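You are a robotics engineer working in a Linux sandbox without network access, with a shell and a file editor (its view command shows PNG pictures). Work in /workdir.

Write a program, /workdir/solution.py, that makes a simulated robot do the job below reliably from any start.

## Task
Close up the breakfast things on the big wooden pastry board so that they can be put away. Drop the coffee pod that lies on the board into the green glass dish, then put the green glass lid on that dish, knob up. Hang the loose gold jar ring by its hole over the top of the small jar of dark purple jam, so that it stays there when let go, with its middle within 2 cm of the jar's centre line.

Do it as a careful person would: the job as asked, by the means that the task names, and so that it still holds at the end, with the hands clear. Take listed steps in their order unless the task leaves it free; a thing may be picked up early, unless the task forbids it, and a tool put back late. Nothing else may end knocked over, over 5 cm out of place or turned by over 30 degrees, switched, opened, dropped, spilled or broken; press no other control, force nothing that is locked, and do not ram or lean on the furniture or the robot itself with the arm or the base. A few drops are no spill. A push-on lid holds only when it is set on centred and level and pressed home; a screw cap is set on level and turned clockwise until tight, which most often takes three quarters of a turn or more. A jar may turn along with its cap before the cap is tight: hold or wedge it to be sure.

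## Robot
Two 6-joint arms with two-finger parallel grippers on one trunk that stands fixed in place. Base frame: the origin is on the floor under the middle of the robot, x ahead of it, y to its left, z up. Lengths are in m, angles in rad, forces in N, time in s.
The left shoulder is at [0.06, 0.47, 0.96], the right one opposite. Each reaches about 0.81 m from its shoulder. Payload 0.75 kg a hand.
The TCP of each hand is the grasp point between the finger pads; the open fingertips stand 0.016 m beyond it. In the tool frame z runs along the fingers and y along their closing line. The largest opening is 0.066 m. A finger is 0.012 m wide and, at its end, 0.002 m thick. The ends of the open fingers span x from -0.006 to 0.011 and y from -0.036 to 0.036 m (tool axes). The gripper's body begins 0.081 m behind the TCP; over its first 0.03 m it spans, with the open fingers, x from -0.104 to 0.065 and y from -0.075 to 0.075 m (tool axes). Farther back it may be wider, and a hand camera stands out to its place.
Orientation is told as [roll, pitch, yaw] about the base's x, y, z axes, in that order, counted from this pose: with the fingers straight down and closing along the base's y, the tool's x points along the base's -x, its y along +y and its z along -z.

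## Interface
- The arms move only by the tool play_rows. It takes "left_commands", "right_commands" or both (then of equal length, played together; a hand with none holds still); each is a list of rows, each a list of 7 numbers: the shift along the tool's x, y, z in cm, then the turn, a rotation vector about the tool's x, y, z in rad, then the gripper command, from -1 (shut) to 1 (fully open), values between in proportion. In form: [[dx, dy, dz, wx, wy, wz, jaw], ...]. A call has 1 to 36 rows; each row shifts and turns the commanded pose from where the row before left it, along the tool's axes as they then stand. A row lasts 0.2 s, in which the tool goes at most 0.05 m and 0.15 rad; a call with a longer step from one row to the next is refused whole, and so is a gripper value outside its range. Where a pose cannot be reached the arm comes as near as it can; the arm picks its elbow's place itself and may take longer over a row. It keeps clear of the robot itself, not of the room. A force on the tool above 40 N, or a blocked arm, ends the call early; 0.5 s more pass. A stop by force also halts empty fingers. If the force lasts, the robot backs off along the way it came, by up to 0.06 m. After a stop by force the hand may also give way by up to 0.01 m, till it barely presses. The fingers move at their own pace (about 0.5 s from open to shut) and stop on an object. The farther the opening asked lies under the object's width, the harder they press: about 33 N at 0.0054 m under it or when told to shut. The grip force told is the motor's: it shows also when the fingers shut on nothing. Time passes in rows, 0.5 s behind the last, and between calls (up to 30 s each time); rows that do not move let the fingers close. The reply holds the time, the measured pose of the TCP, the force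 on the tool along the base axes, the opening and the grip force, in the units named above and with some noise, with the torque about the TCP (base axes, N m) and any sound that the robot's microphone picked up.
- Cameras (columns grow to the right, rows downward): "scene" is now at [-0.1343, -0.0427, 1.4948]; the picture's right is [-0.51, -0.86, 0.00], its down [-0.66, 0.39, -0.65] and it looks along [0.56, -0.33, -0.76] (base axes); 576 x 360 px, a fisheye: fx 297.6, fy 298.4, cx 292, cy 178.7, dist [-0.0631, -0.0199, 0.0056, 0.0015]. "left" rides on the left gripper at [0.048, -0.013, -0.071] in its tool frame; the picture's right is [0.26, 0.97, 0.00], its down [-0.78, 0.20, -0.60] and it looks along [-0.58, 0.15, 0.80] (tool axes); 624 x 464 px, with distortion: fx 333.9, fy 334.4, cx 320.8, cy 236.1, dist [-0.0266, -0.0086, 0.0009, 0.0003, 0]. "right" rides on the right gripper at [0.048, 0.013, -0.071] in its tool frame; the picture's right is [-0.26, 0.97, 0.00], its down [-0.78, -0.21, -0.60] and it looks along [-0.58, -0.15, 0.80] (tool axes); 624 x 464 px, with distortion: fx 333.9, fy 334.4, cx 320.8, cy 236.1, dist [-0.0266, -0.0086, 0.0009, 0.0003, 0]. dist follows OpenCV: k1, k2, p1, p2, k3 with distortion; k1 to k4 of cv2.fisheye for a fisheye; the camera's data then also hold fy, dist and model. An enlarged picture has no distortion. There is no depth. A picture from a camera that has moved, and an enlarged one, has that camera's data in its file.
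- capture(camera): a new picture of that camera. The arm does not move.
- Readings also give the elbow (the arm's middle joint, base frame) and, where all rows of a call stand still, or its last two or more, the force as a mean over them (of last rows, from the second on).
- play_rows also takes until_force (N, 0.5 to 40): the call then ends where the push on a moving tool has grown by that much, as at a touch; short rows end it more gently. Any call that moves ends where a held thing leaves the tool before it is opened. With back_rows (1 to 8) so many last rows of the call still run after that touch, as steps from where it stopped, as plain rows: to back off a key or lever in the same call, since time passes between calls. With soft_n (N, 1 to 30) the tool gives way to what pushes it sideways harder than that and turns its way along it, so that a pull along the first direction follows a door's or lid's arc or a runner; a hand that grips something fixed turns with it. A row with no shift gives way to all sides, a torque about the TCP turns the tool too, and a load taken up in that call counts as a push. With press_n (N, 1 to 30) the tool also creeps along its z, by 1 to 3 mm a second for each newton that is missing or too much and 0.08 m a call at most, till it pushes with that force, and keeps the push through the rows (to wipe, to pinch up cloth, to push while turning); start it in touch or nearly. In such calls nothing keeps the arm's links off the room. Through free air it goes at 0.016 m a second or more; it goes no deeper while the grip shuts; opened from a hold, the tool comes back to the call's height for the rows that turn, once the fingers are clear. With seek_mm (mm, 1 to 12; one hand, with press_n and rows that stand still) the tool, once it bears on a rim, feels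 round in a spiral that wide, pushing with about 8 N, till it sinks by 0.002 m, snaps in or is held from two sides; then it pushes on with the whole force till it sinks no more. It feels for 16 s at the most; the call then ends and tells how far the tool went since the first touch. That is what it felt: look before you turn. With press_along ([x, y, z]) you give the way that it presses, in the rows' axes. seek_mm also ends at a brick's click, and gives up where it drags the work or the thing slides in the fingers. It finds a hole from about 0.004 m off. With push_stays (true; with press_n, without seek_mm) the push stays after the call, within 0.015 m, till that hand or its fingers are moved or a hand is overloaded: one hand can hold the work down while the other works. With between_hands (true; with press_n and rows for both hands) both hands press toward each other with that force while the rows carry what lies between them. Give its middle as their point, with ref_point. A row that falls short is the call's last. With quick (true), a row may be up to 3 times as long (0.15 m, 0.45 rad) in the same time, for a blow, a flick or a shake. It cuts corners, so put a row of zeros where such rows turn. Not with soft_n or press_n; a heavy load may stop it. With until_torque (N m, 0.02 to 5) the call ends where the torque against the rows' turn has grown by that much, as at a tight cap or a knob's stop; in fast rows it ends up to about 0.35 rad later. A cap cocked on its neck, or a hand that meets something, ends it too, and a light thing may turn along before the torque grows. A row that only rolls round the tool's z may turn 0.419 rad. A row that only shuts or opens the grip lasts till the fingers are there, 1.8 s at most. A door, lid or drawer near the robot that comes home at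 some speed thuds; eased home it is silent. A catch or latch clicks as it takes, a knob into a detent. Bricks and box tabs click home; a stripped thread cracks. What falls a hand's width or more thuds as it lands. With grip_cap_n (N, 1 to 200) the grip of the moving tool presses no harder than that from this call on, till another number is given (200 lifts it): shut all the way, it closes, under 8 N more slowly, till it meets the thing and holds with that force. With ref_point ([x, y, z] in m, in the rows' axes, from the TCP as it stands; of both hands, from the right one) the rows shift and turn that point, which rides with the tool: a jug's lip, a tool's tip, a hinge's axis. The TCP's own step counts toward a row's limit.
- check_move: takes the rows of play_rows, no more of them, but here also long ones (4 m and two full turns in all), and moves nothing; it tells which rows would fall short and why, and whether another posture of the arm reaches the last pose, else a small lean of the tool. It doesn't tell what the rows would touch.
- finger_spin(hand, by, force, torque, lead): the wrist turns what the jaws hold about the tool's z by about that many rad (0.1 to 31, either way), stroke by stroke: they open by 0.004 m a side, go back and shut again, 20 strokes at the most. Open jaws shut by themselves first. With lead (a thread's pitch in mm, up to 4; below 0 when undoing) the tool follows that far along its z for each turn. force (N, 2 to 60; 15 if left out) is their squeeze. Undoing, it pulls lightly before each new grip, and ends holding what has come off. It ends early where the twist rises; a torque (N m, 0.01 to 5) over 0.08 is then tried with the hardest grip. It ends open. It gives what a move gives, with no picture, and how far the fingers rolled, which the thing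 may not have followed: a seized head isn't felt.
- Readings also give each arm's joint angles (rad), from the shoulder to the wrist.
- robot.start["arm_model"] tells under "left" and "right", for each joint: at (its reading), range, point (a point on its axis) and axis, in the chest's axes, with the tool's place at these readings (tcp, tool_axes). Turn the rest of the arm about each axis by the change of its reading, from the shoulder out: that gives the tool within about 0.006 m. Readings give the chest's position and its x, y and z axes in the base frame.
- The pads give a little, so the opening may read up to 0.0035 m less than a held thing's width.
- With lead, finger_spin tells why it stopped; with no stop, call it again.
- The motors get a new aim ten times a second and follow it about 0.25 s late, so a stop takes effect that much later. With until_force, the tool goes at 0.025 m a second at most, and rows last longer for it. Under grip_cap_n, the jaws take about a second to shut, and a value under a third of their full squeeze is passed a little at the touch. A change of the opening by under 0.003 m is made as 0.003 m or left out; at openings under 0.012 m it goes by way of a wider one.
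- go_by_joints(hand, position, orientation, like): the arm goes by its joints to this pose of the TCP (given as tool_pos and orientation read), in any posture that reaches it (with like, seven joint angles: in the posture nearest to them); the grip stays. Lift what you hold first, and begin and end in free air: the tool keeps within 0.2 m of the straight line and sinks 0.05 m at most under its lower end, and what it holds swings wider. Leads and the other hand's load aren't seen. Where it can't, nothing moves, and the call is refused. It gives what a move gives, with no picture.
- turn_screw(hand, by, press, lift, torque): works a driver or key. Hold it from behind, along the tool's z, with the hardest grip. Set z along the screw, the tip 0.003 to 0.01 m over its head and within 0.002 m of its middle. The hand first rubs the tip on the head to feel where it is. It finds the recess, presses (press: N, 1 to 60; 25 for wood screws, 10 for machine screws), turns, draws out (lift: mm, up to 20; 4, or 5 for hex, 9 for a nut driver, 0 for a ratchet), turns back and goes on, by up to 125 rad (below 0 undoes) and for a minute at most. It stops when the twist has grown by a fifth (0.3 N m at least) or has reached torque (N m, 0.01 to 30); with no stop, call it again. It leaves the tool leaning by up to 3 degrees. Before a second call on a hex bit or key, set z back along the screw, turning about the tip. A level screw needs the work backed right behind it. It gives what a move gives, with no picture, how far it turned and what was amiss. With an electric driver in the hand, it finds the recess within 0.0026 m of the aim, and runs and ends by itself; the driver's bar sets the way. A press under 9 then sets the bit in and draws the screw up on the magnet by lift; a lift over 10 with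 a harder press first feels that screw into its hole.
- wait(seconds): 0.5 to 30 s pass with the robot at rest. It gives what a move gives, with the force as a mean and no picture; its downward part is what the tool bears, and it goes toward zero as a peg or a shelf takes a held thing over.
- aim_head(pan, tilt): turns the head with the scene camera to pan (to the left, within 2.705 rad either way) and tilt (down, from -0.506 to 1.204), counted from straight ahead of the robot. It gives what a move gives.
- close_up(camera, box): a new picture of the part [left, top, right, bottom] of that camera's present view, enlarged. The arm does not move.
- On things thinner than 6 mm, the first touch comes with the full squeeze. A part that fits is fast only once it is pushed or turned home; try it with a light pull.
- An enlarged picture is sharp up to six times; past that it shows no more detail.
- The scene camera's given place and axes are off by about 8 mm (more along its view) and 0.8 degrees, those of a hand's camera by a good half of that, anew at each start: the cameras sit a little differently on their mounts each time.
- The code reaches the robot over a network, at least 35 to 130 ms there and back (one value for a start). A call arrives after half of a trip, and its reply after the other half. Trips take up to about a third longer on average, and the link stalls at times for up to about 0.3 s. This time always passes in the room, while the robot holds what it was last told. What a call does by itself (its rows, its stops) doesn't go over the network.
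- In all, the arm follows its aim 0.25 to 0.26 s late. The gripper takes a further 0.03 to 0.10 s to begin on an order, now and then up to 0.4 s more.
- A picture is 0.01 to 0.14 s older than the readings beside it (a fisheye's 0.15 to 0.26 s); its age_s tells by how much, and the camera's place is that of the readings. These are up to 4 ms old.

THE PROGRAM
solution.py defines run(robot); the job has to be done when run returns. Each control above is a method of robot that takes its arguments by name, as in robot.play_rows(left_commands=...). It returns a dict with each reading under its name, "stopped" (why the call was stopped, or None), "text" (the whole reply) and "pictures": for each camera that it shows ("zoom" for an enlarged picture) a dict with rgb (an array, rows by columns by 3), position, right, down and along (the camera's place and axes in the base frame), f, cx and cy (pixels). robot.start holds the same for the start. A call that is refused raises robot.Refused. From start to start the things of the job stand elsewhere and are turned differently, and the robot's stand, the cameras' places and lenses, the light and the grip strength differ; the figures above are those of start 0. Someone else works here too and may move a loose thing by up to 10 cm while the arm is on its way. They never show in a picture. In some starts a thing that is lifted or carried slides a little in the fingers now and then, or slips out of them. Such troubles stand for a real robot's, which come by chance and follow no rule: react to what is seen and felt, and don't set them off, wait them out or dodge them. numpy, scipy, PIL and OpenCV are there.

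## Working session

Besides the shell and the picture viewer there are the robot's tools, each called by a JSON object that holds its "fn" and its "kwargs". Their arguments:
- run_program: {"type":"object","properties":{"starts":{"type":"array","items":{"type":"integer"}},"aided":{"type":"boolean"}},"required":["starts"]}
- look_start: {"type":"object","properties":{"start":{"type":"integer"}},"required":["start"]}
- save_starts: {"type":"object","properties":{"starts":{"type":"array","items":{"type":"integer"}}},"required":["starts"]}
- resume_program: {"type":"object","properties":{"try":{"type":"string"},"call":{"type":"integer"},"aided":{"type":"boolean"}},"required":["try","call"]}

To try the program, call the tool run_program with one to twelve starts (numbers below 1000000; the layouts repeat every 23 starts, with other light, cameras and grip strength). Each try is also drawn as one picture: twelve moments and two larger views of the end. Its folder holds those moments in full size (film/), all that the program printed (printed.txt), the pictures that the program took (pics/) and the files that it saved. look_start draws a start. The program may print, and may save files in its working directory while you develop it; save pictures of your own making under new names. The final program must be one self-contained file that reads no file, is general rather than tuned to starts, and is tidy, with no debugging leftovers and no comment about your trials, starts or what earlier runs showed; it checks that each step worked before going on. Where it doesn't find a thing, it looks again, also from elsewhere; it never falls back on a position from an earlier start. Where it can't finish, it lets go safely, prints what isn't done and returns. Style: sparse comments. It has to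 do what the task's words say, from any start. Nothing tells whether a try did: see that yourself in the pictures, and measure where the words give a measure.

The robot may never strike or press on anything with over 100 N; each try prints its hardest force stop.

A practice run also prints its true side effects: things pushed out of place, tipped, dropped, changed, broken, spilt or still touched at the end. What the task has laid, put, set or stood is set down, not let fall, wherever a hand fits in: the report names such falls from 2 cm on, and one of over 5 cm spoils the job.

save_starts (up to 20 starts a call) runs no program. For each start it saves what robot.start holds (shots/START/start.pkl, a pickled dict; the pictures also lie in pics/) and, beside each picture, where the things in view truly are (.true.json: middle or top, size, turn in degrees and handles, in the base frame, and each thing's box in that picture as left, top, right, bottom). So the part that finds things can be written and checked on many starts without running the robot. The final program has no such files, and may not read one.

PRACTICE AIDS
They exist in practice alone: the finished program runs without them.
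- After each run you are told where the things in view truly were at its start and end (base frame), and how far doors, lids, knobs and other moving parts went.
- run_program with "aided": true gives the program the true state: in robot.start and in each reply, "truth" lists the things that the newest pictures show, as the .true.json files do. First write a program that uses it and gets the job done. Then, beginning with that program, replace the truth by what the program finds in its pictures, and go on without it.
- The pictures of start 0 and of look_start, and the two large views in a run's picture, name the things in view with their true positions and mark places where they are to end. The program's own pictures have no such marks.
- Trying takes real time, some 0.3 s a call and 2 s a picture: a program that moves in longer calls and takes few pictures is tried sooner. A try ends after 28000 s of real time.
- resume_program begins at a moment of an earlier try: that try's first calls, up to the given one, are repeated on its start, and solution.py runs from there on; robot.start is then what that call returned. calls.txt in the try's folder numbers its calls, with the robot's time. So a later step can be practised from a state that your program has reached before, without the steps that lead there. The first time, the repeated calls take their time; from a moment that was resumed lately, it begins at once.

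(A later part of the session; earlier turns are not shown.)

```bash
mkdir -p /workdir/dev; cd /workdir; cat > dev/lib0.py <<'E'
import numpy as np, pickle, cv2
from scipy.spatial.transform import Rotation as Rot
R0=np.diag([-1.,1,-1])
np.set_printoptions(precision=4,suppress=True,linewidth=200)
def Rof(o): return Rot.from_euler('xyz',o).as_matrix()@R0
def oof(R): return Rot.from_matrix(R@R0).as_euler('xyz')
def Rtool(tilt,head): return Rof([0,-tilt,head])
class Arm:
    def __init__(s,robot,h):
        s.robot=robot; s.h=h; s.jaw=1.; s.read(robot.start); s.sh=np.array([0.06,0.47 if h=='left' else -0.47,0.96]); s.Rc=s.R.copy()
    def read(s,r):
        h=s.h; s.r=r
        s.p=np.array(r[h+'_tool_pos']); s.R=Rof(r[h+'_orientation']); s.F=np.array(r[h+'_force']); s.w=r[h+'_gripper_width']; s.g=r[h+'_finger_force']; s.q=np.array(r[h+'_joint angles'])
    def show(s,tag):
        print(f"{tag:10s} t={s.r['time']} p={s.p} o={oof(s.R)} F={s.F} w={s.w} g={s.g} {s.r['stopped'] or ''}")
    def go(s,p,R):
        s.read(s.robot.go_by_joints(hand=s.h,position=[float(x) for x in p],orientation=[float(x) for x in oof(R)])); s.Rc=R.copy()
    def shift(s,d,rv=np.zeros(3),step=0.02,**kw):
        n=int(max(1,np.ceil(np.linalg.norm(d)/step),np.ceil(np.linalg.norm(rv)/0.1)))
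        n=min(n,36)
        rows=[]; dR=Rot.from_rotvec(np.array(rv)/n).as_matrix()
        for i in range(n):
            rows.append([float(x) for x in [*(s.Rc.T@d*100/n),*(s.Rc.T@rv/n),s.jaw]]); s.Rc=dR@s.Rc
        s.read(s.robot.play_rows(**{s.h+'_commands':rows},**kw))
    def move(s,p,R=None,it=1,tol=0.001,**kw):
        for i in range(it):
            d=np.array(p)-s.p
            rv=np.zeros(3) if R is None else Rot.from_matrix(R@s.R.T).as_rotvec()
            if i and np.linalg.norm(d)<tol and np.linalg.norm(rv)<0.01: break
            s.shift(d,rv,**kw)
            if s.r['stopped']: break
    def grip(s,w,**kw):
        s.jaw=float(np.clip(w/0.033-1,-1,1))
        s.read(s.robot.play_rows(**{s.h+'_commands':[[0,0,0,0,0,0,s.jaw]]},**kw))
    def head(s,p): return np.arctan2(p[1]-s.sh[1],p[0]-s.sh[0])
TR={}
def truth(robot,cam='scene',show=None):
    r=robot.capture(camera=cam)
    for t in r['truth']: TR[t['name']]=t
    if show:
        for t in r['truth']:
            if t['name'] in show: print('    TRUE',t['name'],t['centre'],'tilt',t['tilt'],'yaw',t['yaw'],t['foot_top_z'])
    return r
def C(n): return np.array(TR[n]['centre'])
Z=np.array([0,0,1.])
E
cat > dev/t_ring.py <<'E'
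def run(robot):
    L=Arm(robot,'left'); Rr=Arm(robot,'right')
    L.go([0.3,0.47,1.16],Rtool(0,0))
    robot.aim_head(pan=0.0,tilt=0.75)
    truth(robot)
    ring=C('jar ring'); jar=C('preserve jar')
    th=np.radians(45); hd=0.0
    R=Rtool(th,hd); n=R[:,1]
    g=ring-0.032*n; g[2]=0.961
    L.go(g+[-0.03,0,0.09],R); L.grip(0.03)
    L.move(g+[0,0,0.03],R,it=3); L.show('above'); truth(robot,'left')
    L.move(g,R,it=3,step=0.01); L.show('at'); truth(robot,'left')
    Rr.go([0.33,-0.08,1.12],Rtool(0.5,0.9)); truth(robot,'right')
    L.grip(0,grip_cap_n=15); L.show('grip'); truth(robot,'left',['jar ring'])
    L.shift(np.array([0,0,0.11])); L.show('lift'); truth(robot,'left',['jar ring'])
    hd2=L.head(jar); R2=Rtool(th,hd2)
    p=jar-0.032*R2[:,1]; p[2]=L.p[2]
    L.move(p,R2,it=3); L.show('over'); truth(robot,'left',['jar ring','preserve jar'])
    for k in range(3):
        d=jar-C('jar ring'); d[2]=1.026+0.008+0.006-C('jar ring')[2]
        L.move(L.p+d,R2,it=3,step=0.01); L.show('align'); truth(robot,'left',['jar ring','preserve jar'])
    truth(robot,'right')
    for k in range(7):
        L.shift(np.array([0,0,-0.002])); L.show('down'); truth(robot,'left',['jar ring','preserve jar'])
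    L.grip(0.025); L.show('open'); truth(robot,'left',['jar ring','preserve jar'])
    L.shift(np.array([0,0,0.04]));truth(robot,'left',['jar ring','preserve jar']); truth(robot,'right')
E
cat dev/lib0.py dev/t_ring.py > solution.py
cat > dev/mont.py <<'E'
import sys,glob,os
from PIL import Image, ImageDraw
# usage: mont.py run pattern cols scale [idx...]
run=sys.argv[1]
if run=='last': run=sorted(glob.glob('/workdir/runs/*'))[-1]
elif not os.path.isdir(run): run=glob.glob(f'/workdir/runs/{run}_*')[0]
pats=sys.argv[2].split(','); cols=int(sys.argv[3]); sc=float(sys.argv[4])
f=sorted(sum([glob.glob(f'{run}/pics/*{p}*.png') for p in pats],[]))
if len(sys.argv)>5: f=[x for x in f if int(os.path.basename(x).split('_')[0]) in map(int,sys.argv[5:])]
else: f=[x for x in f if not os.path.basename(x).startswith('000')]
ims=[Image.open(x).convert('RGB') for x in f]
w=int(max(i.width for i in ims)*sc); h=int(max(i.height for i in ims)*sc)
im=Image.new('RGB',(w*cols,h*((len(f)+cols-1)//cols)))
for i,(x,a) in enumerate(zip(f,ims)):
    if 'left' in x or 'right' in x: a=a.rotate(180)
    a=a.resize((int(a.width*sc),int(a.height*sc)),Image.LANCZOS); ImageDraw.Draw(a).text((3,3),os.path.basename(x),fill=(0,255,255))
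    im.paste(a,((i%cols)*w,(i//cols)*h))
im.save('/workdir/pics/a.png'); print(run,len(f),im.size)
E
```

```text
(no output)
```

{"fn": "run_program", "kwargs": {"starts": [9], "aided": true}}

```text
start 9: the program ran to its end; ended at 37 s after 55 calls; force stops 0; side effects: preserve was pushed out of place; candy dish was pushed out of place; picture: runs/006_start9/film.png
truly, at the start (base frame, m): coffee pod middle [0.475, 0.185, 0.956], turned 0.0 degrees; candy dish middle [0.495, -0.035, 0.967], turned 0.0 degrees; candy dish lid middle [0.495, -0.185, 0.983], turned 0.0 degrees; jar ring middle [0.477, 0.09, 0.942], turned 0.0 degrees; preserve jar middle [0.57, 0.08, 0.98], turned 0.0 degrees; ramekin middle [0.565, 0.195, 0.957], turned 0.0 degrees
truly, at the end (base frame, m): coffee pod middle [0.475, 0.185, 0.956], turned 0.0 degrees; candy dish middle [0.584, -0.008, 0.967], turned -44.0 degrees; candy dish lid middle [0.495, -0.185, 0.983], turned 0.0 degrees; jar ring middle [0.478, 0.084, 0.942], turned 0.0 degrees; preserve jar middle [0.617, 0.095, 0.98], turned 54.0 degrees; ramekin middle [0.565, 0.195, 0.957], turned 0.0 degrees; pastry board middle [0.815, 0.002, 0.922], turned -2.0 degrees
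truly, parts that move: island top drawer slides from 0 (shut) to 410 (open) mm: 0 at the start, 0 to 0 on the way, 0 at the end
.084, 0.942] tilt 0 yaw 0.0 [0.934, 0.95]
    TRUE preserve jar [0.614, 0.084, 0.98] tilt 0 yaw 51.0 [0.934, 1.026]
align      t=28.4 p=[0.6174 0.0529 1.0432] o=[ 0.003 -0.747 -0.66 ] F=[-6.4  2.1 -3.3] w=0.0083 g=16.5 
    TRUE jar ring [0.478, 0.084, 0.942] tilt 0 yaw 0.0 [0.934, 0.95]
    TRUE preserve jar [0.614, 0.084, 0.98] tilt 0 yaw 51.0 [0.934, 1.026]
down       t=29.5 p=[0.6192 0.0524 1.0377] o=[ 0.007 -0.752 -0.665] F=[ 17.3 -14.8   5.6] w=0.009 g=15.0 
    TRUE jar ring [0.478, 0.084, 0.942] tilt 0 yaw 0.0 [0.934, 0.95]
    TRUE preserve jar [0.614, 0.084, 0.98] tilt 0 yaw 51.0 [0.934, 1.026]
down       t=30.3 p=[0.6194 0.0527 1.0377] o=[ 0.009 -0.763 -0.665] F=[ 26.1 -21.7   7.7] w=0.009 g=15.4 
    TRUE jar ring [0.478, 0.084, 0.942] tilt 0 yaw 0.0 [0.934, 0.95]
    TRUE preserve jar [0.614, 0.084, 0.98] tilt 0 yaw 51.0 [0.934, 1.026]
down       t=31.1 p=[0.6193 0.0529 1.0376] o=[ 0.009 -0.766 -0.665] F=[ 28.1 -22.6   8.7] w=0.009 g=15.0 
    TRUE jar ring [0.478, 0.084, 0.942] tilt 0 yaw 0.0 [0.934, 0.95]
    TRUE preserve jar [0.614, 0.084, 0.98] tilt 0 yaw 51.0 [0.934, 1.026]
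down       t=31.9 p=[0.6192 0.0531 1.0377] o=[ 0.011 -0.77  -0.665] F=[ 28.6 -22.6   9.1] w=0.009 g=15.1 
    TRUE jar ring [0.478, 0.084, 0.942] tilt 0 yaw 0.0 [0.934, 0.95]
    TRUE preserve jar [0.614, 0.084, 0.98] tilt 0 yaw 51.0 [0.934, 1.026]
down       t=33.3 p=[0.6182 0.0535 1.0377] o=[ 0.01  -0.771 -0.667] F=[ 11.5 -11.1   2. ] w=0.0099 g=15.5 
    TRUE jar ring [0.478, 0.084, 0.942] tilt 0 yaw 0.0 [0.934, 0.95]
    TRUE preserve jar [0.613, 0.086, 0.98] tilt 0 yaw 51.0 [0.934, 1.026]
down       t=34.1 p=[0.6179 0.0537 1.0376] o=[ 0.012 -0.773 -0.669] F=[ 28.3 -24.2  10.5] w=0.0099 g=15.5 
    TRUE jar ring [0.478, 0.084, 0.942] tilt 0 yaw 0.0 [0.934, 0.95]
    TRUE preserve jar [0.613, 0.086, 0.98] tilt 0 yaw 51.0 [0.934, 1.026]
down       t=34.9 p=[0.6177 0.0539 1.0376] o=[ 0.014 -0.777 -0.67 ] F=[ 28.8 -24.4  11.6] w=0.0099 g=15.3 
    TRUE jar ring [0.478, 0.084, 0.942] tilt 0 yaw 0.0 [0.934, 0.95]
    TRUE preserve jar [0.613, 0.086, 0.98] tilt 0 yaw 51.0 [0.934, 1.026]
open       t=36.0 p=[0.6184 0.0556 1.0372] o=[-0.007 -0.775 -0.639] F=[ 21.1 -18.6   7.6] w=0.025 g=0.1 
    TRUE jar ring [0.478, 0.084, 0.942] tilt 0 yaw 0.0 [0.934, 0.95]
    TRUE preserve jar [0.617, 0.095, 0.98] tilt 0 yaw 54.0 [0.934, 1.026]
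    TRUE jar ring [0.478, 0.084, 0.942] tilt 0 yaw 0.0 [0.934, 0.95]
    TRUE preserve jar [0.617, 0.095, 0.98] tilt 0 yaw 54.0 [0.934, 1.026]
```

```bash
cd /workdir; cat $(ls -d runs/* | tail -1)/printed.txt | cut -c1-200 | head -36; python3 dev/mont.py last left,right 4 0.6
```

```text
above      t=7.8 p=[0.4811 0.061  0.9953] o=[-0.002 -0.799  0.003] F=[ 4.5 -6.8 14. ] w=0.0294 g=0.2 
at         t=10.7 p=[0.4761 0.0576 0.9542] o=[ 0.016 -0.778 -0.012] F=[  6.4 -10.1   4.3] w=0.0304 g=0.7 
grip       t=13.9 p=[0.4767 0.0576 0.9567] o=[ 0.001 -0.787  0.005] F=[ 1.2 -1.5  4.2] w=0.0262 g=10.7 
    TRUE jar ring [0.478, 0.087, 0.942] tilt 0 yaw 0.0 [0.934, 0.95]
lift       t=15.8 p=[0.4766 0.0599 0.9944] o=[ 0.08  -0.745 -0.056] F=[-3.   5.5 -4.2] w=0.0074 g=20.3 stopped in row 4 (left hand): the held thing left the tool; the commanded pose is now the measure
    TRUE jar ring [0.478, 0.084, 0.942] tilt 0 yaw 0.0 [0.934, 0.95]
over       t=19.6 p=[0.5544 0.0553 0.9953] o=[-0.006 -0.801 -0.646] F=[ 1.7 -4.9  4.3] w=0.0067 g=18.9 
    TRUE jar ring [0.478, 0.084, 0.942] tilt 0 yaw 0.0 [0.934, 0.95]
    TRUE preserve jar [0.581, 0.083, 0.98] tilt 0 yaw 6.0 [0.934, 1.026]
align      t=23.7 p=[0.6172 0.0525 1.0433] o=[ 0.012 -0.752 -0.66 ] F=[-17.6  11.7 -10.1] w=0.0077 g=21.0 
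    TRUE jar ring [0.478, 0.084, 0.942] tilt 0 yaw 0.0 [0.934, 0.95]
    TRUE preserve jar [0.612, 0.081, 0.982] tilt 5 yaw 49.0 [0.933, 1.032]
align      t=26.1 p=[0.6173 0.0529 1.0431] o=[ 0.005 -0.747 -0.66 ] F=[-6.4  2.6 -3.9] w=0.0083 g=17.0 
    TRUE jar ring [0.478, 0.084, 0.942] tilt 0 yaw 0.0 [0.934, 0.95]
    TRUE preserve jar [0.614, 0.084, 0.98] tilt 0 yaw 51.0 [0.934, 1.026]
align      t=28.4 p=[0.6174 0.0529 1.0432] o=[ 0.003 -0.747 -0.66 ] F=[-6.4  2.1 -3.3] w=0.0083 g=16.5 
    TRUE jar ring [0.478, 0.084, 0.942] tilt 0 yaw 0.0 [0.934, 0.95]
    TRUE preserve jar [0.614, 0.084, 0.98] tilt 0 yaw 51.0 [0.934, 1.026]
down       t=29.5 p=[0.6192 0.0524 1.0377] o=[ 0.007 -0.752 -0.665] F=[ 17.3 -14.8   5.6] w=0.009 g=15.0 
    TRUE jar ring [0.478, 0.084, 0.942] tilt 0 yaw 0.0 [0.934, 0.95]
    TRUE preserve jar [0.614, 0.084, 0.98] tilt 0 yaw 51.0 [0.934, 1.026]
down       t=30.3 p=[0.6194 0.0527 1.0377] o=[ 0.009 -0.763 -0.665] F=[ 26.1 -21.7   7.7] w=0.009 g=15.4 
    TRUE jar ring [0.478, 0.084, 0.942] tilt 0 yaw 0.0 [0.934, 0.95]
    TRUE preserve jar [0.614, 0.084, 0.98] tilt 0 yaw 51.0 [0.934, 1.026]
down       t=31.1 p=[0.6193 0.0529 1.0376] o=[ 0.009 -0.766 -0.665] F=[ 28.1 -22.6   8.7] w=0.009 g=15.0 
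    TRUE jar ring [0.478, 0.084, 0.942] tilt 0 yaw 0.0 [0.934, 0.95]
    TRUE preserve jar [0.614, 0.084, 0.98] tilt 0 yaw 51.0 [0.934, 1.026]
down       t=31.9 p=[0.6192 0.0531 1.0377] o=[ 0.011 -0.77  -0.665] F=[ 28.6 -22.6   9.1] w=0.009 g=15.1 
    TRUE jar ring [0.478, 0.084, 0.942] tilt 0 yaw 0.0 [0.934, 0.95]
    TRUE preserve jar [0.614, 0.084, 0.98] tilt 0 yaw 51.0 [0.934, 1.026]
down       t=33.3 p=[0.6182 0.0535 1.0377] o=[ 0.01  -0.771 -0.667] F=[ 11.5 -11.1   2. ] w=0.0099 g=15.5 
    TRUE jar ring [0.478, 0.084, 0.942] tilt 0 yaw 0.0 [0.934, 0.95]
    TRUE preserve jar [0.613, 0.086, 0.98] tilt 0 yaw 51.0 [0.934, 1.026]
down       t=34.1 p=[0.6179 0.0537 1.0376] o=[ 0.012 -0.773 -0.669] F=[ 28.3 -24.2  10.5] w=0.0099 g=15.5 
    TRUE jar ring [0.478, 0.084, 0.942] tilt 0 yaw 0.0 [0.934, 0.95]
    TRUE preserve jar [0.613, 0.086, 0.98] tilt 0 yaw 51.0 [0.934, 1.026]
/workdir/runs/006_start9 20 (1496, 1390)
```

View /workdir/pics/a.png

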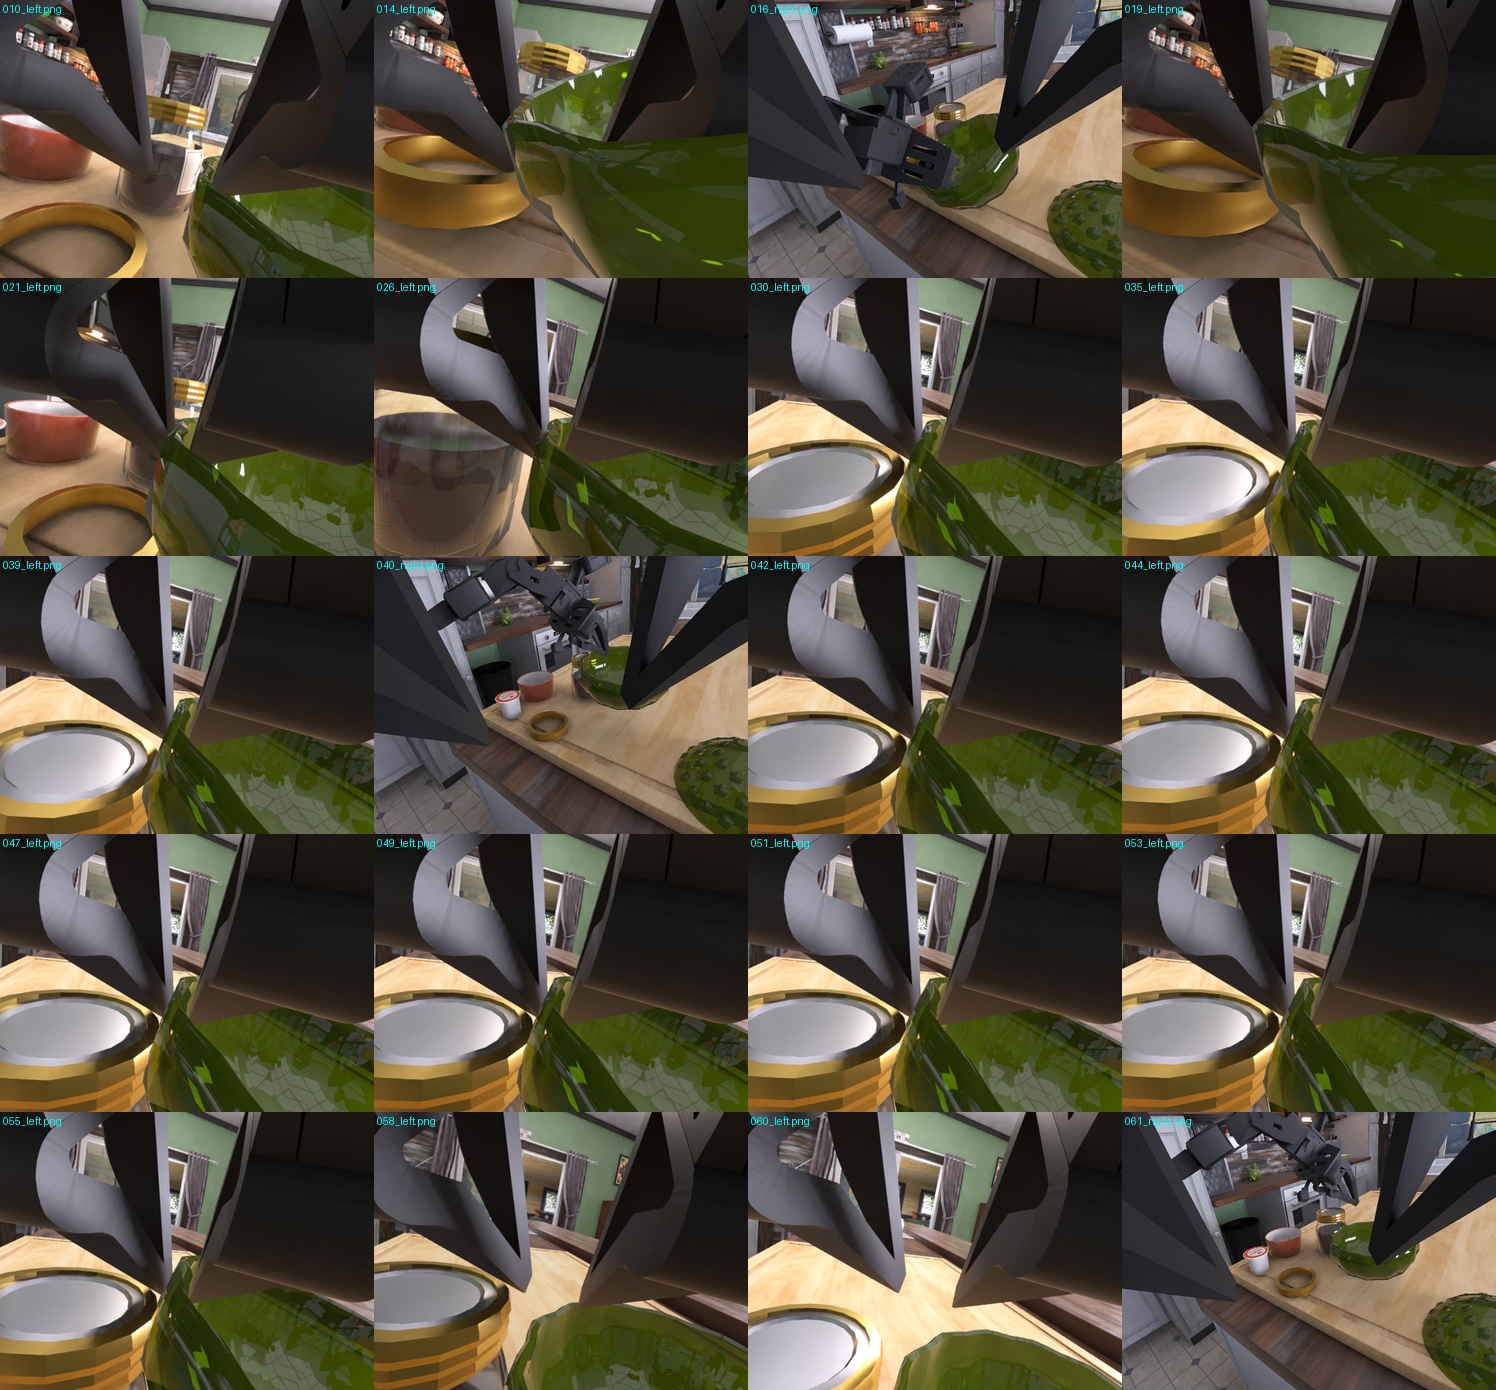

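```bash
cd /workdir; cat > dev/t_grip.py <<'E'
def proj(p,X):
    X=np.atleast_2d(X)-p['position']
    c=np.stack([X@p['right'],X@p['down'],X@p['along']],1)
    x,y=c[:,0]/c[:,2],c[:,1]/c[:,2]
    d=p.get('dist')
    if p.get('model')=='fisheye':
        r=np.hypot(x,y);t=np.arctan(r);td=t*(1+d[0]*t**2+d[1]*t**4+d[2]*t**6+d[3]*t**8)
        x,y=x*td/r,y*td/r
    return np.stack([x*p['f']+p['cx'],y*p.get('fy',p['f'])+p['cy']],1)
def run(robot):
    L=Arm(robot,'left'); Rr=Arm(robot,'right')
    robot.aim_head(pan=0.2,tilt=0.35)
    p0=robot.capture(camera='scene')['pictures']['scene']
    P=np.array([0.42,0.15,1.15])
    out=[]
    for yaw,w in [(0.15,0.066),(0.15,0.02),(0.15+np.pi/2,0.066),(0.15-np.pi/2,0.066)]:
        L.go(P,Rtool(0.0,yaw)); L.grip(w); L.show('pose')
        cx,cy=proj(p0,P+[0,0,0.075])[0]
        r=robot.close_up(camera='scene',box=[int(cx-70),int(cy-70),int(cx+70),int(cy+70)])
        out.append((r['pictures']['zoom'],L.p,L.R,L.w))
    pickle.dump(out,open('g.pkl','wb'))
E
cat dev/lib0.py dev/t_grip.py > solution.py
```

```text
(no output)
```

{"fn": "run_program", "kwargs": {"starts": [9], "aided": true}}

```text
start 9: the program crashed; ended at 2 s after 3 calls; force stops 0; side effects: none; picture: runs/007_start9/film.png
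truly, at the start (base frame, m): coffee pod middle [0.475, 0.185, 0.956], turned 0.0 degrees; candy dish middle [0.495, -0.035, 0.967], turned 0.0 degrees; candy dish lid middle [0.495, -0.185, 0.983], turned 0.0 degrees; jar ring middle [0.477, 0.09, 0.942], turned 0.0 degrees; preserve jar middle [0.57, 0.08, 0.98], turned 0.0 degrees; ramekin middle [0.565, 0.195, 0.957], turned 0.0 degrees
truly, at the end (base frame, m): coffee pod middle [0.475, 0.185, 0.956], turned 0.0 degrees; candy dish middle [0.495, -0.035, 0.967], turned 0.0 degrees; candy dish lid middle [0.495, -0.185, 0.983], turned 0.0 degrees; jar ring middle [0.477, 0.09, 0.942], turned 0.0 degrees; preserve jar middle [0.57, 0.08, 0.98], turned 0.0 degrees; ramekin middle [0.565, 0.195, 0.957], turned 0.0 degrees
Traceback (most recent call last):
  File "solution.py", line 62, in run
    L.go(P,Rtool(0.0,yaw)); L.grip(w); L.show('pose')
    ~~~~^^^^^^^^^^^^^^^^^^
  File "solution.py", line 17, in go
    s.read(s.robot.go_by_joints(hand=s.h,position=[float(x) for x in p],orientation=[float(x) for x in oof(R)])); s.Rc=R.copy()
           ~~~~~~~~~~~~~~~~~~~~^^^^^^^^^^^^^^^^^^^^^^^^^^^^^^^^^^^^^^^^^^^^^^^^^^^^^^^^^^^^^^^^^^^^^^^^^^^^^^^^
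Refused: it found no way there; nothing moved
```

```bash
cd /workdir; ls $(ls -d runs/* | tail -1); cat > dev/g.py <<'E'
import pickle,glob,numpy as np,cv2
run=sorted(glob.glob('/workdir/runs/*'))[-1]
out=pickle.load(open(glob.glob(run+'/**/g.pkl',recursive=True)[0],'rb'))
ims=[]
for k,(p,t,R,w) in enumerate(out):
    # rectify on tool plane
    a=np.arange(-0.12,0.12,0.0004); z=np.arange(-0.2,0.04,0.0004)
    A,Zz=np.meshgrid(a,z)
    ax=R[:,1] if k<2 else R[:,0]
    X=t+A[...,None]*ax+Zz[...,None]*R[:,2]-p['position']
    u=X@p['right']/(X@p['along'])*p['f']+p['cx']; v=X@p['down']/(X@p['along'])*p['f']+p['cy']
    im=cv2.remap(p['rgb'],u.astype('f4'),v.astype('f4'),cv2.INTER_LINEAR)
    im=(255*(im/255.)**0.5).astype('u1')
    for i in range(0,600,50):
        im[i,::4]=(255,0,0); im[::4,i]=(255,0,0)
        cv2.putText(im,'%d'%round(z[i]*1000),(0,i+10),0,0.35,(255,255,0)); cv2.putText(im,'%d'%round(a[i]*1000),(i,595),0,0.35,(255,255,0))
    ims.append(im)
cv2.imwrite('/workdir/pics/a.png',np.vstack([np.hstack(ims[:2]),np.hstack(ims[2:])])[...,::-1])
E
python3 dev/g.py
```

```text
calls.txt
film
film.png
pics
printed.txt
solution.pyTraceback (most recent call last):
  File "/workdir/dev/g.py", line 3, in <module>
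    out=pickle.load(open(glob.glob(run+'/**/g.pkl',recursive=True)[0],'rb'))
                         ~~~~~~~~~~~~~~~~~~~~~~~~~~~~~~~~~~~~~~~~~^^^
IndexError: list index out of range
```

View /workdir/pics/a.png

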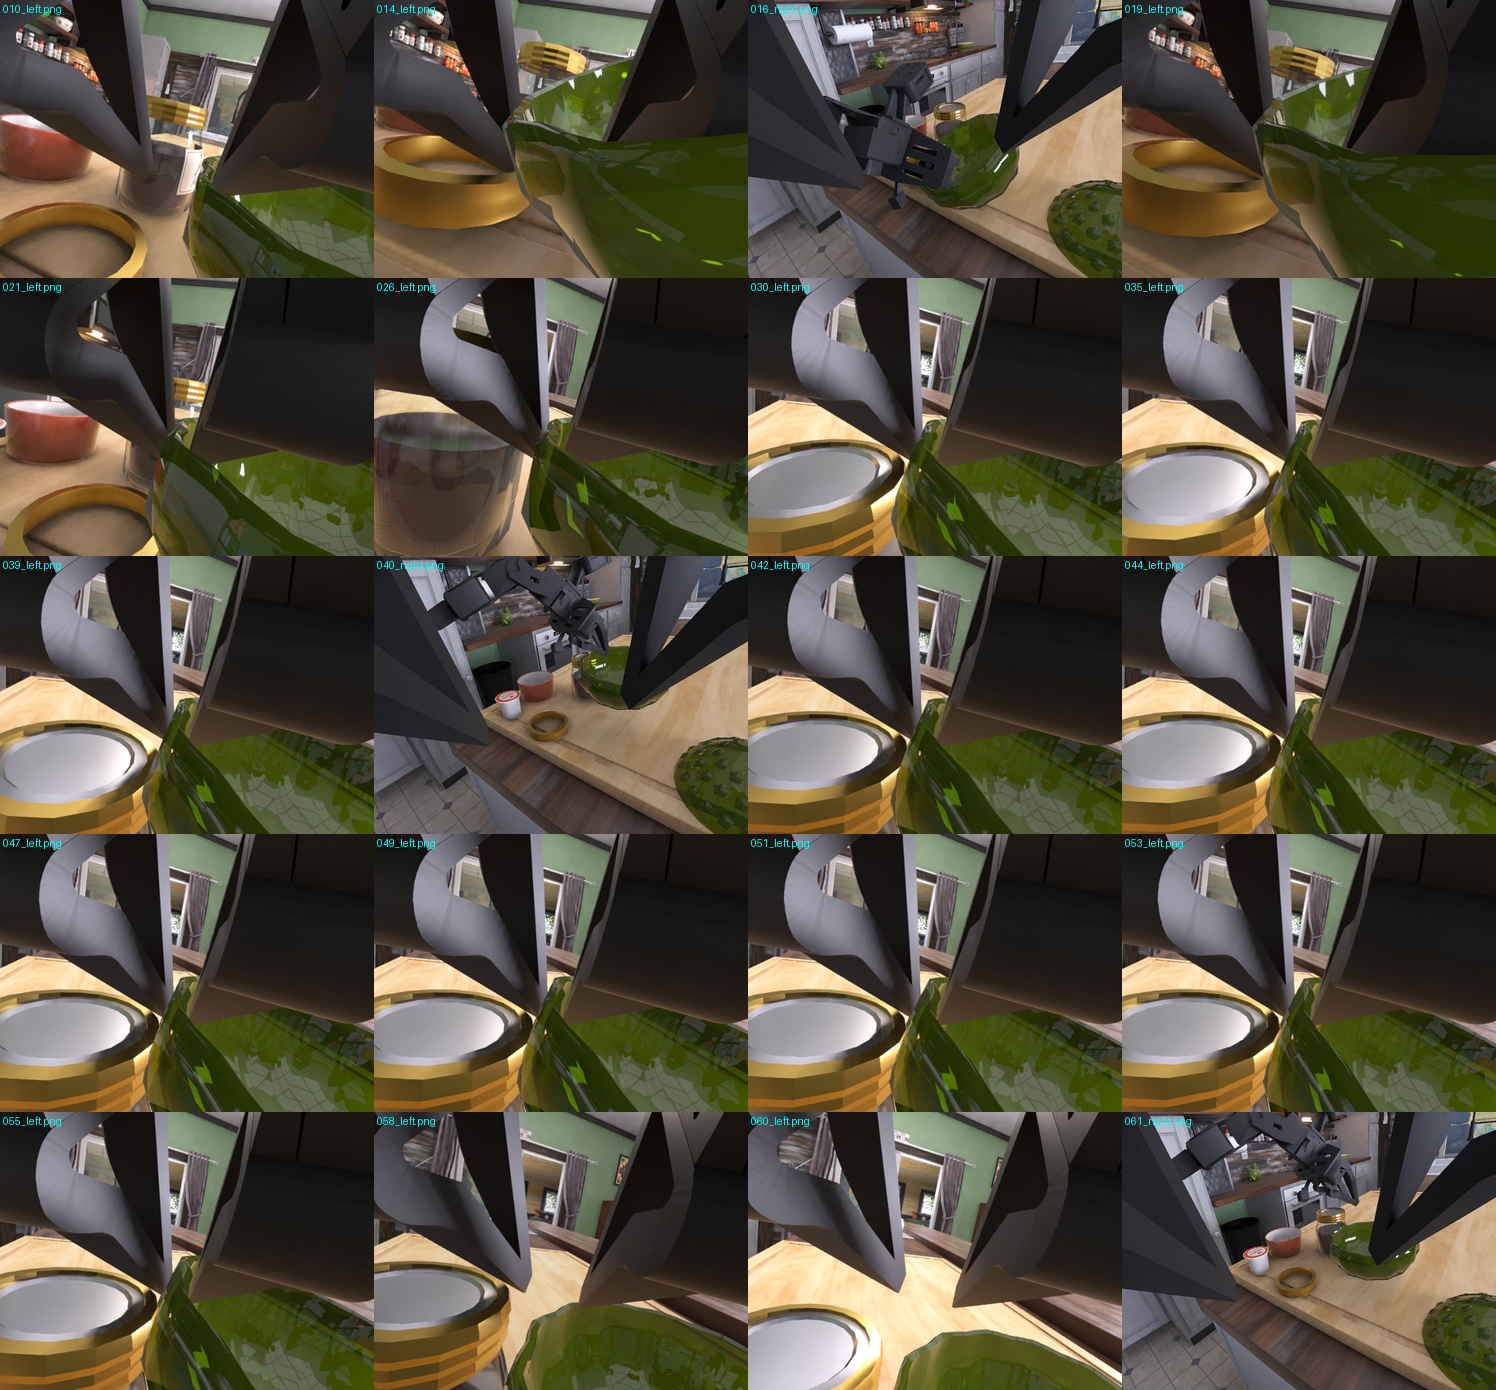

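```bash
cd /workdir; python3 - <<'E'
s=open('dev/t_grip.py').read()
s=s[:s.index('def run')]+'''def run(robot):
    L=Arm(robot,'left'); Rr=Arm(robot,'right')
    robot.aim_head(pan=0.0,tilt=0.55)
    p0=robot.capture(camera='scene')['pictures']['scene']
    P=np.array([0.42,-0.04,1.17])
    out=[]
    v=P-p0['position']; v[1]=0; v/=np.linalg.norm(v); z=np.array([0,-1.,0])
    for x,w in [(-v,0.066),(-v,0.02),(np.cross(v,z),0.066),(-np.cross(v,z),0.066)]:
        R=np.stack([x,np.cross(z,x),z],1)
        try: L.go(P,R)
        except robot.Refused as e: print(e); continue
        L.grip(w); L.show('pose')
        cx,cy=proj(p0,P+[0,0.075,0])[0]
        r=robot.close_up(camera='scene',box=[int(cx-70),int(cy-70),int(cx+70),int(cy+70)])
        out.append((r['pictures']['zoom'],L.p,L.R,L.w))
    pickle.dump(out,open('g.pkl','wb'))
'''
open('dev/t_grip.py','w').write(s)
E
cat dev/lib0.py dev/t_grip.py > solution.py; rm pics/a.png
```

```text
(no output)
```

{"fn": "run_program", "kwargs": {"starts": [9], "aided": true}}

```text
start 9: the program ran to its end; ended at 14 s after 14 calls; force stops 0; side effects: none; picture: runs/008_start9/film.png
truly, at the start (base frame, m): coffee pod middle [0.475, 0.185, 0.956], turned 0.0 degrees; candy dish middle [0.495, -0.035, 0.967], turned 0.0 degrees; candy dish lid middle [0.495, -0.185, 0.983], turned 0.0 degrees; jar ring middle [0.477, 0.09, 0.942], turned 0.0 degrees; preserve jar middle [0.57, 0.08, 0.98], turned 0.0 degrees; ramekin middle [0.565, 0.195, 0.957], turned 0.0 degrees
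truly, at the end (base frame, m): coffee pod middle [0.475, 0.185, 0.956], turned 0.0 degrees; candy dish middle [0.495, -0.035, 0.967], turned 0.0 degrees; candy dish lid middle [0.495, -0.185, 0.983], turned 0.0 degrees; jar ring middle [0.477, 0.09, 0.942], turned 0.0 degrees; preserve jar middle [0.57, 0.08, 0.98], turned 0.0 degrees; ramekin middle [0.565, 0.195, 0.957], turned 0.0 degrees
pose       t=4.8 p=[ 0.4213 -0.0397  1.159 ] o=[-1.548  0.606  0.014] F=[-15.   13.7  -5. ] w=0.0659 g=0.1 
pose       t=6.8 p=[ 0.4213 -0.0397  1.159 ] o=[-1.548  0.604  0.014] F=[-12.8  10.6  -2.5] w=0.0202 g=0.1 
pose       t=9.9 p=[ 0.4215 -0.0402  1.1584] o=[-1.536 -0.965 -0.028] F=[-8.7  9.6 -2.1] w=0.0659 g=0.2 
pose       t=13.8 p=[ 0.4215 -0.0409  1.1581] o=[1.534 0.972 3.11 ] F=[-3.9  5.6 -1.2] w=0.0659 g=0.0
```

```bash
cd /workdir; ls $(ls -d runs/* | tail -1); python3 dev/g.py
```

```text
calls.txt
film
film.png
g.pkl
pics
printed.txt
solution.py
```

View /workdir/pics/a.png

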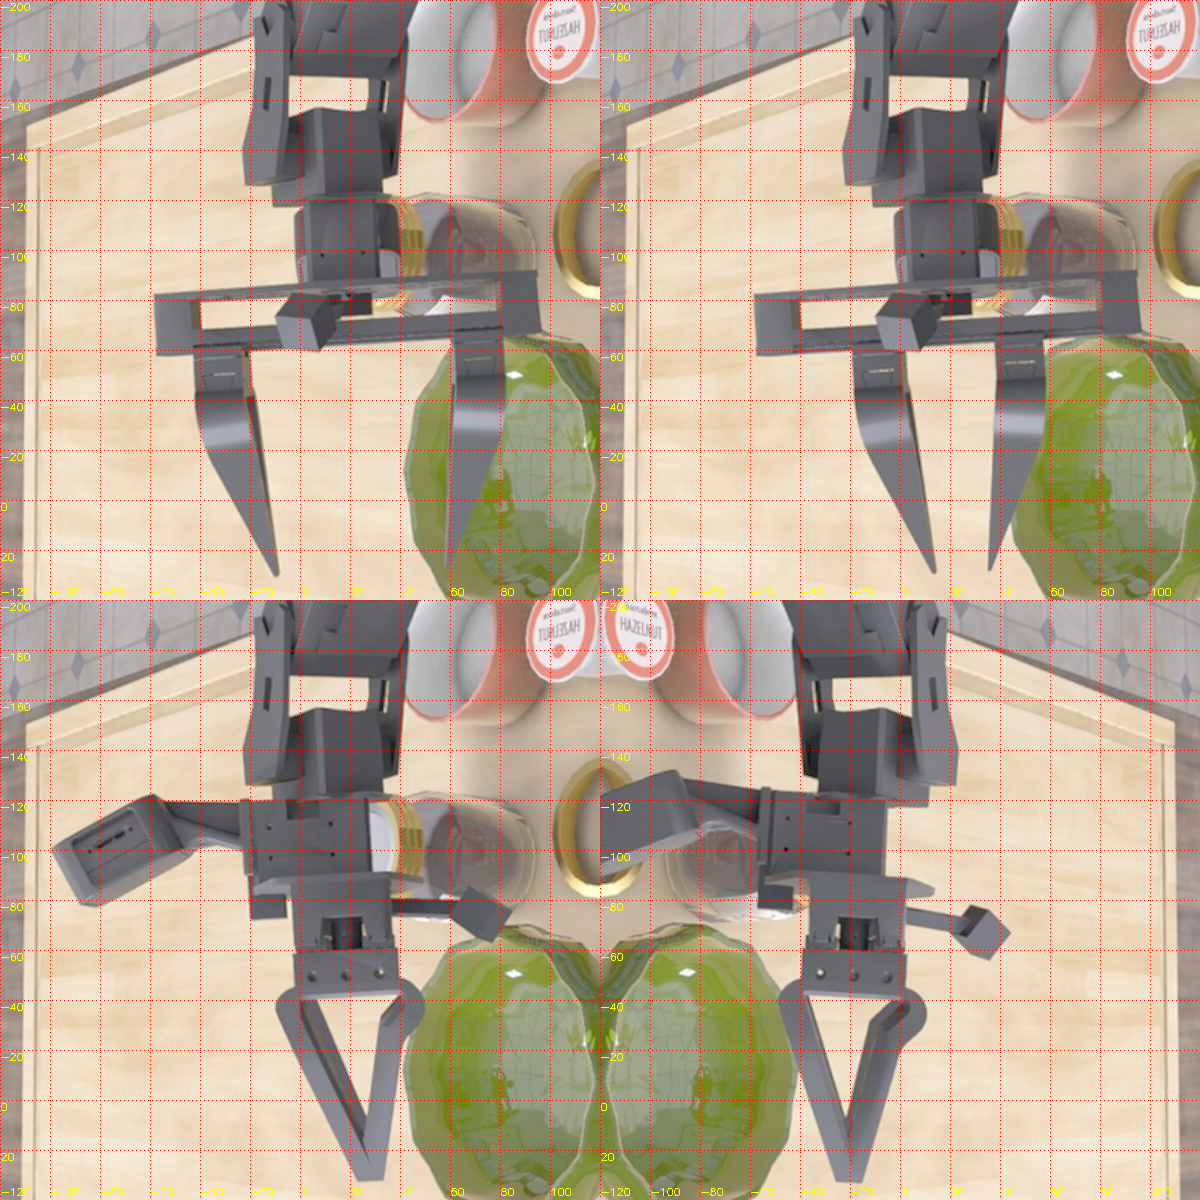

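```bash
cd /workdir; cat > dev/t_ring.py <<'E'
def run(robot):
    L=Arm(robot,'left'); Rr=Arm(robot,'right')
    L.go([0.3,0.47,1.16],Rtool(0,0))
    robot.aim_head(pan=0.0,tilt=0.75)
    truth(robot)
    ring=C('jar ring'); jar=C('preserve jar')
    th=np.radians(45); hd=0.0
    R=Rtool(th,hd); n=R[:,1]
    g=ring+0.032*n; g[2]=0.961
    L.go(g+[-0.03,0,0.09],R); L.grip(0.03)
    L.move(g+[0,0,0.04],R,it=3); L.show('above'); truth(robot,'left')
    L.shift(np.array([0,0,-0.012]),step=0.004); L.show('pre')
    L.shift(np.array([0,0,-0.05]),step=0.002,until_force=5); L.show('touch'); print(L.r['text'][:300]); truth(robot,'left')
    p=L.p.copy(); p[2]+=0.007
    L.move(p,R,it=3); L.show('at'); truth(robot,'left')
    Rr.go([0.36,-0.06,1.1],Rtool(0.35,0.8)); truth(robot,'right')
    L.grip(0,grip_cap_n=15); L.show('grip'); truth(robot,'left',['jar ring'])
    L.shift(np.array([0,0,0.11])); L.show('lift'); truth(robot,'left',['jar ring'])
    if C('jar ring')[2]<1.0: return
    hd2=L.head(jar); R2=Rtool(th,hd2)
    p=jar+0.032*R2[:,1]; p[2]=L.p[2]
    L.move(p,R2,it=3); L.show('over'); truth(robot,'left',['jar ring','preserve jar'])
    for k in range(3):
        d=jar-C('jar ring'); d[2]=1.026+0.008+0.008-C('jar ring')[2]
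        L.move(L.p+d,R2,it=2,step=0.01); L.show('align'); truth(robot,'left',['jar ring'])
    truth(robot,'right')
    for k in range(7):
        L.shift(np.array([0,0,-0.002])); L.show('down'); truth(robot,'left',['jar ring'])
    L.grip(0.025); L.show('open'); truth(robot,'left',['jar ring','preserve jar'])
    L.shift(np.array([0,0,0.04]));truth(robot,'left',['jar ring','preserve jar']); truth(robot,'right')
E
cat dev/lib0.py dev/t_ring.py > solution.py
```

```text
(no output)
```

{"fn": "run_program", "kwargs": {"starts": [9], "aided": true}}

```text
start 9: the program ran to its end; ended at 39 s after 54 calls; force stops 0; side effects: none; picture: runs/009_start9/film.png
truly, at the start (base frame, m): coffee pod middle [0.475, 0.185, 0.956], turned 0.0 degrees; candy dish middle [0.495, -0.035, 0.967], turned 0.0 degrees; candy dish lid middle [0.495, -0.185, 0.983], turned 0.0 degrees; jar ring middle [0.477, 0.09, 0.942], turned 0.0 degrees; preserve jar middle [0.57, 0.08, 0.98], turned 0.0 degrees; ramekin middle [0.565, 0.195, 0.957], turned 0.0 degrees
truly, at the end (base frame, m): coffee pod middle [0.475, 0.185, 0.956], turned 0.0 degrees; candy dish middle [0.495, -0.035, 0.967], turned 0.0 degrees; candy dish lid middle [0.495, -0.185, 0.983], turned 0.0 degrees; jar ring middle [0.566, 0.075, 1.025], turned -34.0 degrees; preserve jar middle [0.57, 0.08, 0.98], turned 0.0 degrees; ramekin middle [0.565, 0.195, 0.957], turned 0.0 degrees; pastry board middle [0.815, 0.002, 0.922], turned -2.0 degrees
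truly, parts that move: island top drawer slides from 0 (shut) to 410 (open) mm: 0 at the start, 0 to 0 on the way, 0 at the end
019 g=14.0 
    TRUE jar ring [0.488, 0.077, 1.048] tilt 1 yaw 15.0 [1.039, 1.057]
over       t=25.9 p=[0.5899 0.1053 1.0568] o=[ 0.005 -0.787 -0.656] F=[ 5.  -2.6  7.6] w=0.0019 g=13.4 
    TRUE jar ring [0.573, 0.069, 1.04] tilt 3 yaw -22.0 [1.03, 1.05]
    TRUE preserve jar [0.57, 0.08, 0.98] tilt 0 yaw 0.0 [0.934, 1.026]
align      t=27.9 p=[0.5872 0.1167 1.0506] o=[-0.005 -0.775 -0.653] F=[ 21.  -13.8   7.7] w=0.0019 g=13.9 
    TRUE jar ring [0.57, 0.081, 1.034] tilt 0 yaw -22.0 [1.026, 1.042]
align      t=29.5 p=[0.5879 0.1179 1.0546] o=[ 0.005 -0.775 -0.655] F=[-4.7  4.2 -7.7] w=0.0019 g=13.8 
    TRUE jar ring [0.571, 0.082, 1.038] tilt 1 yaw -22.0 [1.03, 1.047]
align      t=31.1 p=[0.5878 0.1153 1.0588] o=[ 0.    -0.785 -0.651] F=[ 6.9 -3.5 -1.7] w=0.0019 g=13.6 
    TRUE jar ring [0.571, 0.079, 1.042] tilt 1 yaw -22.0 [1.033, 1.051]
down       t=31.9 p=[0.5887 0.1149 1.0597] o=[ 0.    -0.791 -0.651] F=[ 17.3 -10.3   4.1] w=0.0019 g=13.9 
    TRUE jar ring [0.572, 0.079, 1.043] tilt 1 yaw -22.0 [1.034, 1.052]
down       t=32.8 p=[0.5887 0.1146 1.0575] o=[-0.    -0.792 -0.649] F=[ 24.3 -15.2   6. ] w=0.0019 g=13.5 
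    TRUE jar ring [0.572, 0.078, 1.041] tilt 1 yaw -22.0 [1.032, 1.05]
down       t=33.6 p=[0.5886 0.1148 1.0556] o=[-0.002 -0.792 -0.649] F=[ 24.  -15.1   6.5] w=0.0019 g=13.6 
    TRUE jar ring [0.572, 0.078, 1.039] tilt 1 yaw -22.0 [1.03, 1.048]
down       t=34.4 p=[0.5885 0.1148 1.0536] o=[-0.002 -0.792 -0.648] F=[ 23.3 -14.8   6.5] w=0.0019 g=13.8 
    TRUE jar ring [0.572, 0.078, 1.037] tilt 1 yaw -22.0 [1.028, 1.046]
down       t=35.2 p=[0.5883 0.1149 1.0512] o=[-0.002 -0.792 -0.648] F=[ 23.6 -15.2   6.3] w=0.0019 g=14.0 
    TRUE jar ring [0.571, 0.078, 1.034] tilt 1 yaw -22.0 [1.026, 1.043]
down       t=36.0 p=[0.5881 0.115  1.051 ] o=[-0.004 -0.794 -0.646] F=[ 22.4 -14.2   6. ] w=0.0019 g=14.0 
    TRUE jar ring [0.571, 0.078, 1.034] tilt 1 yaw -22.0 [1.025, 1.043]
down       t=36.8 p=[0.5882 0.1147 1.0511] o=[-0.004 -0.797 -0.647] F=[ 21.9 -13.7   6. ] w=0.0019 g=13.3 
    TRUE jar ring [0.571, 0.078, 1.034] tilt 2 yaw -22.0 [1.025, 1.043]
open       t=37.8 p=[0.5876 0.1143 1.0484] o=[ 0.    -0.796 -0.656] F=[ 22.6 -15.6   5.6] w=0.025 g=0.1 
    TRUE jar ring [0.567, 0.076, 1.025] tilt 30 yaw -34.0 [0.996, 1.054]
    TRUE preserve jar [0.57, 0.08, 0.98] tilt 0 yaw 0.0 [0.934, 1.026]
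    TRUE jar ring [0.566, 0.075, 1.025] tilt 32 yaw -34.0 [0.995, 1.055]
    TRUE preserve jar [0.57, 0.08, 0.98] tilt 0 yaw 0.0 [0.934, 1.026]
```

```bash
cd /workdir; cat $(ls -d runs/* | tail -1)/printed.txt | cut -c1-260 | head -22; python3 dev/mont.py last left,right 5 0.5
```

```text
above      t=6.9 p=[0.4773 0.1218 1.0006] o=[-0.003 -0.791 -0.002] F=[ 2.4 -3.8  7.1] w=0.0301 g=0.0 
pre        t=8.1 p=[0.4774 0.1229 0.9879] o=[-0.003 -0.791 -0.002] F=[ 0.9 -3.2  7.1] w=0.0301 g=0.1 
touch      t=13.8 p=[0.4787 0.1222 0.946 ] o=[ 0.017 -0.796 -0.031] F=[-2.3  3.8 -0.1] w=0.0301 g=0.0 stopped in row 25 (left hand): the force on the tool changed by as much as was asked; the commanded pose now lies on the row's line, as far along as the tool 
time: 13.8
left_tool_pos: [0.4787, 0.1222, 0.946]
left_orientation: [0.017, -0.796, -0.031]
left_force: [-2.3, 3.8, -0.1]
left_torque: [-0.06, -0.18, -0.3]
left_gripper_width: 0.0301
left_finger_force: 0.0
left_joint angles: [0.899, 0.4, 0.0, 1.611, -0.899, 0.789, 1.419]
left_elbow: [0.167, 0.3359, 
at         t=16.2 p=[0.4806 0.1234 0.9524] o=[-0.    -0.787  0.012] F=[ 0.4 -0.3 -2.9] w=0.0301 g=0.1 
grip       t=20.1 p=[0.4809 0.1222 0.953 ] o=[-0.003 -0.793  0.01 ] F=[ 4.8 -6.9  0.4] w=0.0019 g=14.0 
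    TRUE jar ring [0.484, 0.077, 0.944] tilt 2 yaw 14.0 [0.935, 0.953]
lift       t=21.9 p=[0.484  0.1187 1.0554] o=[ 0.009 -0.787 -0.002] F=[-0.5  2.2 -9.5] w=0.0019 g=14.0 
    TRUE jar ring [0.488, 0.077, 1.048] tilt 1 yaw 15.0 [1.039, 1.057]
over       t=25.9 p=[0.5899 0.1053 1.0568] o=[ 0.005 -0.787 -0.656] F=[ 5.  -2.6  7.6] w=0.0019 g=13.4 
    TRUE jar ring [0.573, 0.069, 1.04] tilt 3 yaw -22.0 [1.03, 1.05]
    TRUE preserve jar [0.57, 0.08, 0.98] tilt 0 yaw 0.0 [0.934, 1.026]
align      t=27.9 p=[0.5872 0.1167 1.0506] o=[-0.005 -0.775 -0.653] F=[ 21.  -13.8   7.7] w=0.0019 g=13.9 
    TRUE jar ring [0.57, 0.081, 1.034] tilt 0 yaw -22.0 [1.026, 1.042]
/workdir/runs/009_start9 21 (1560, 1160)
```

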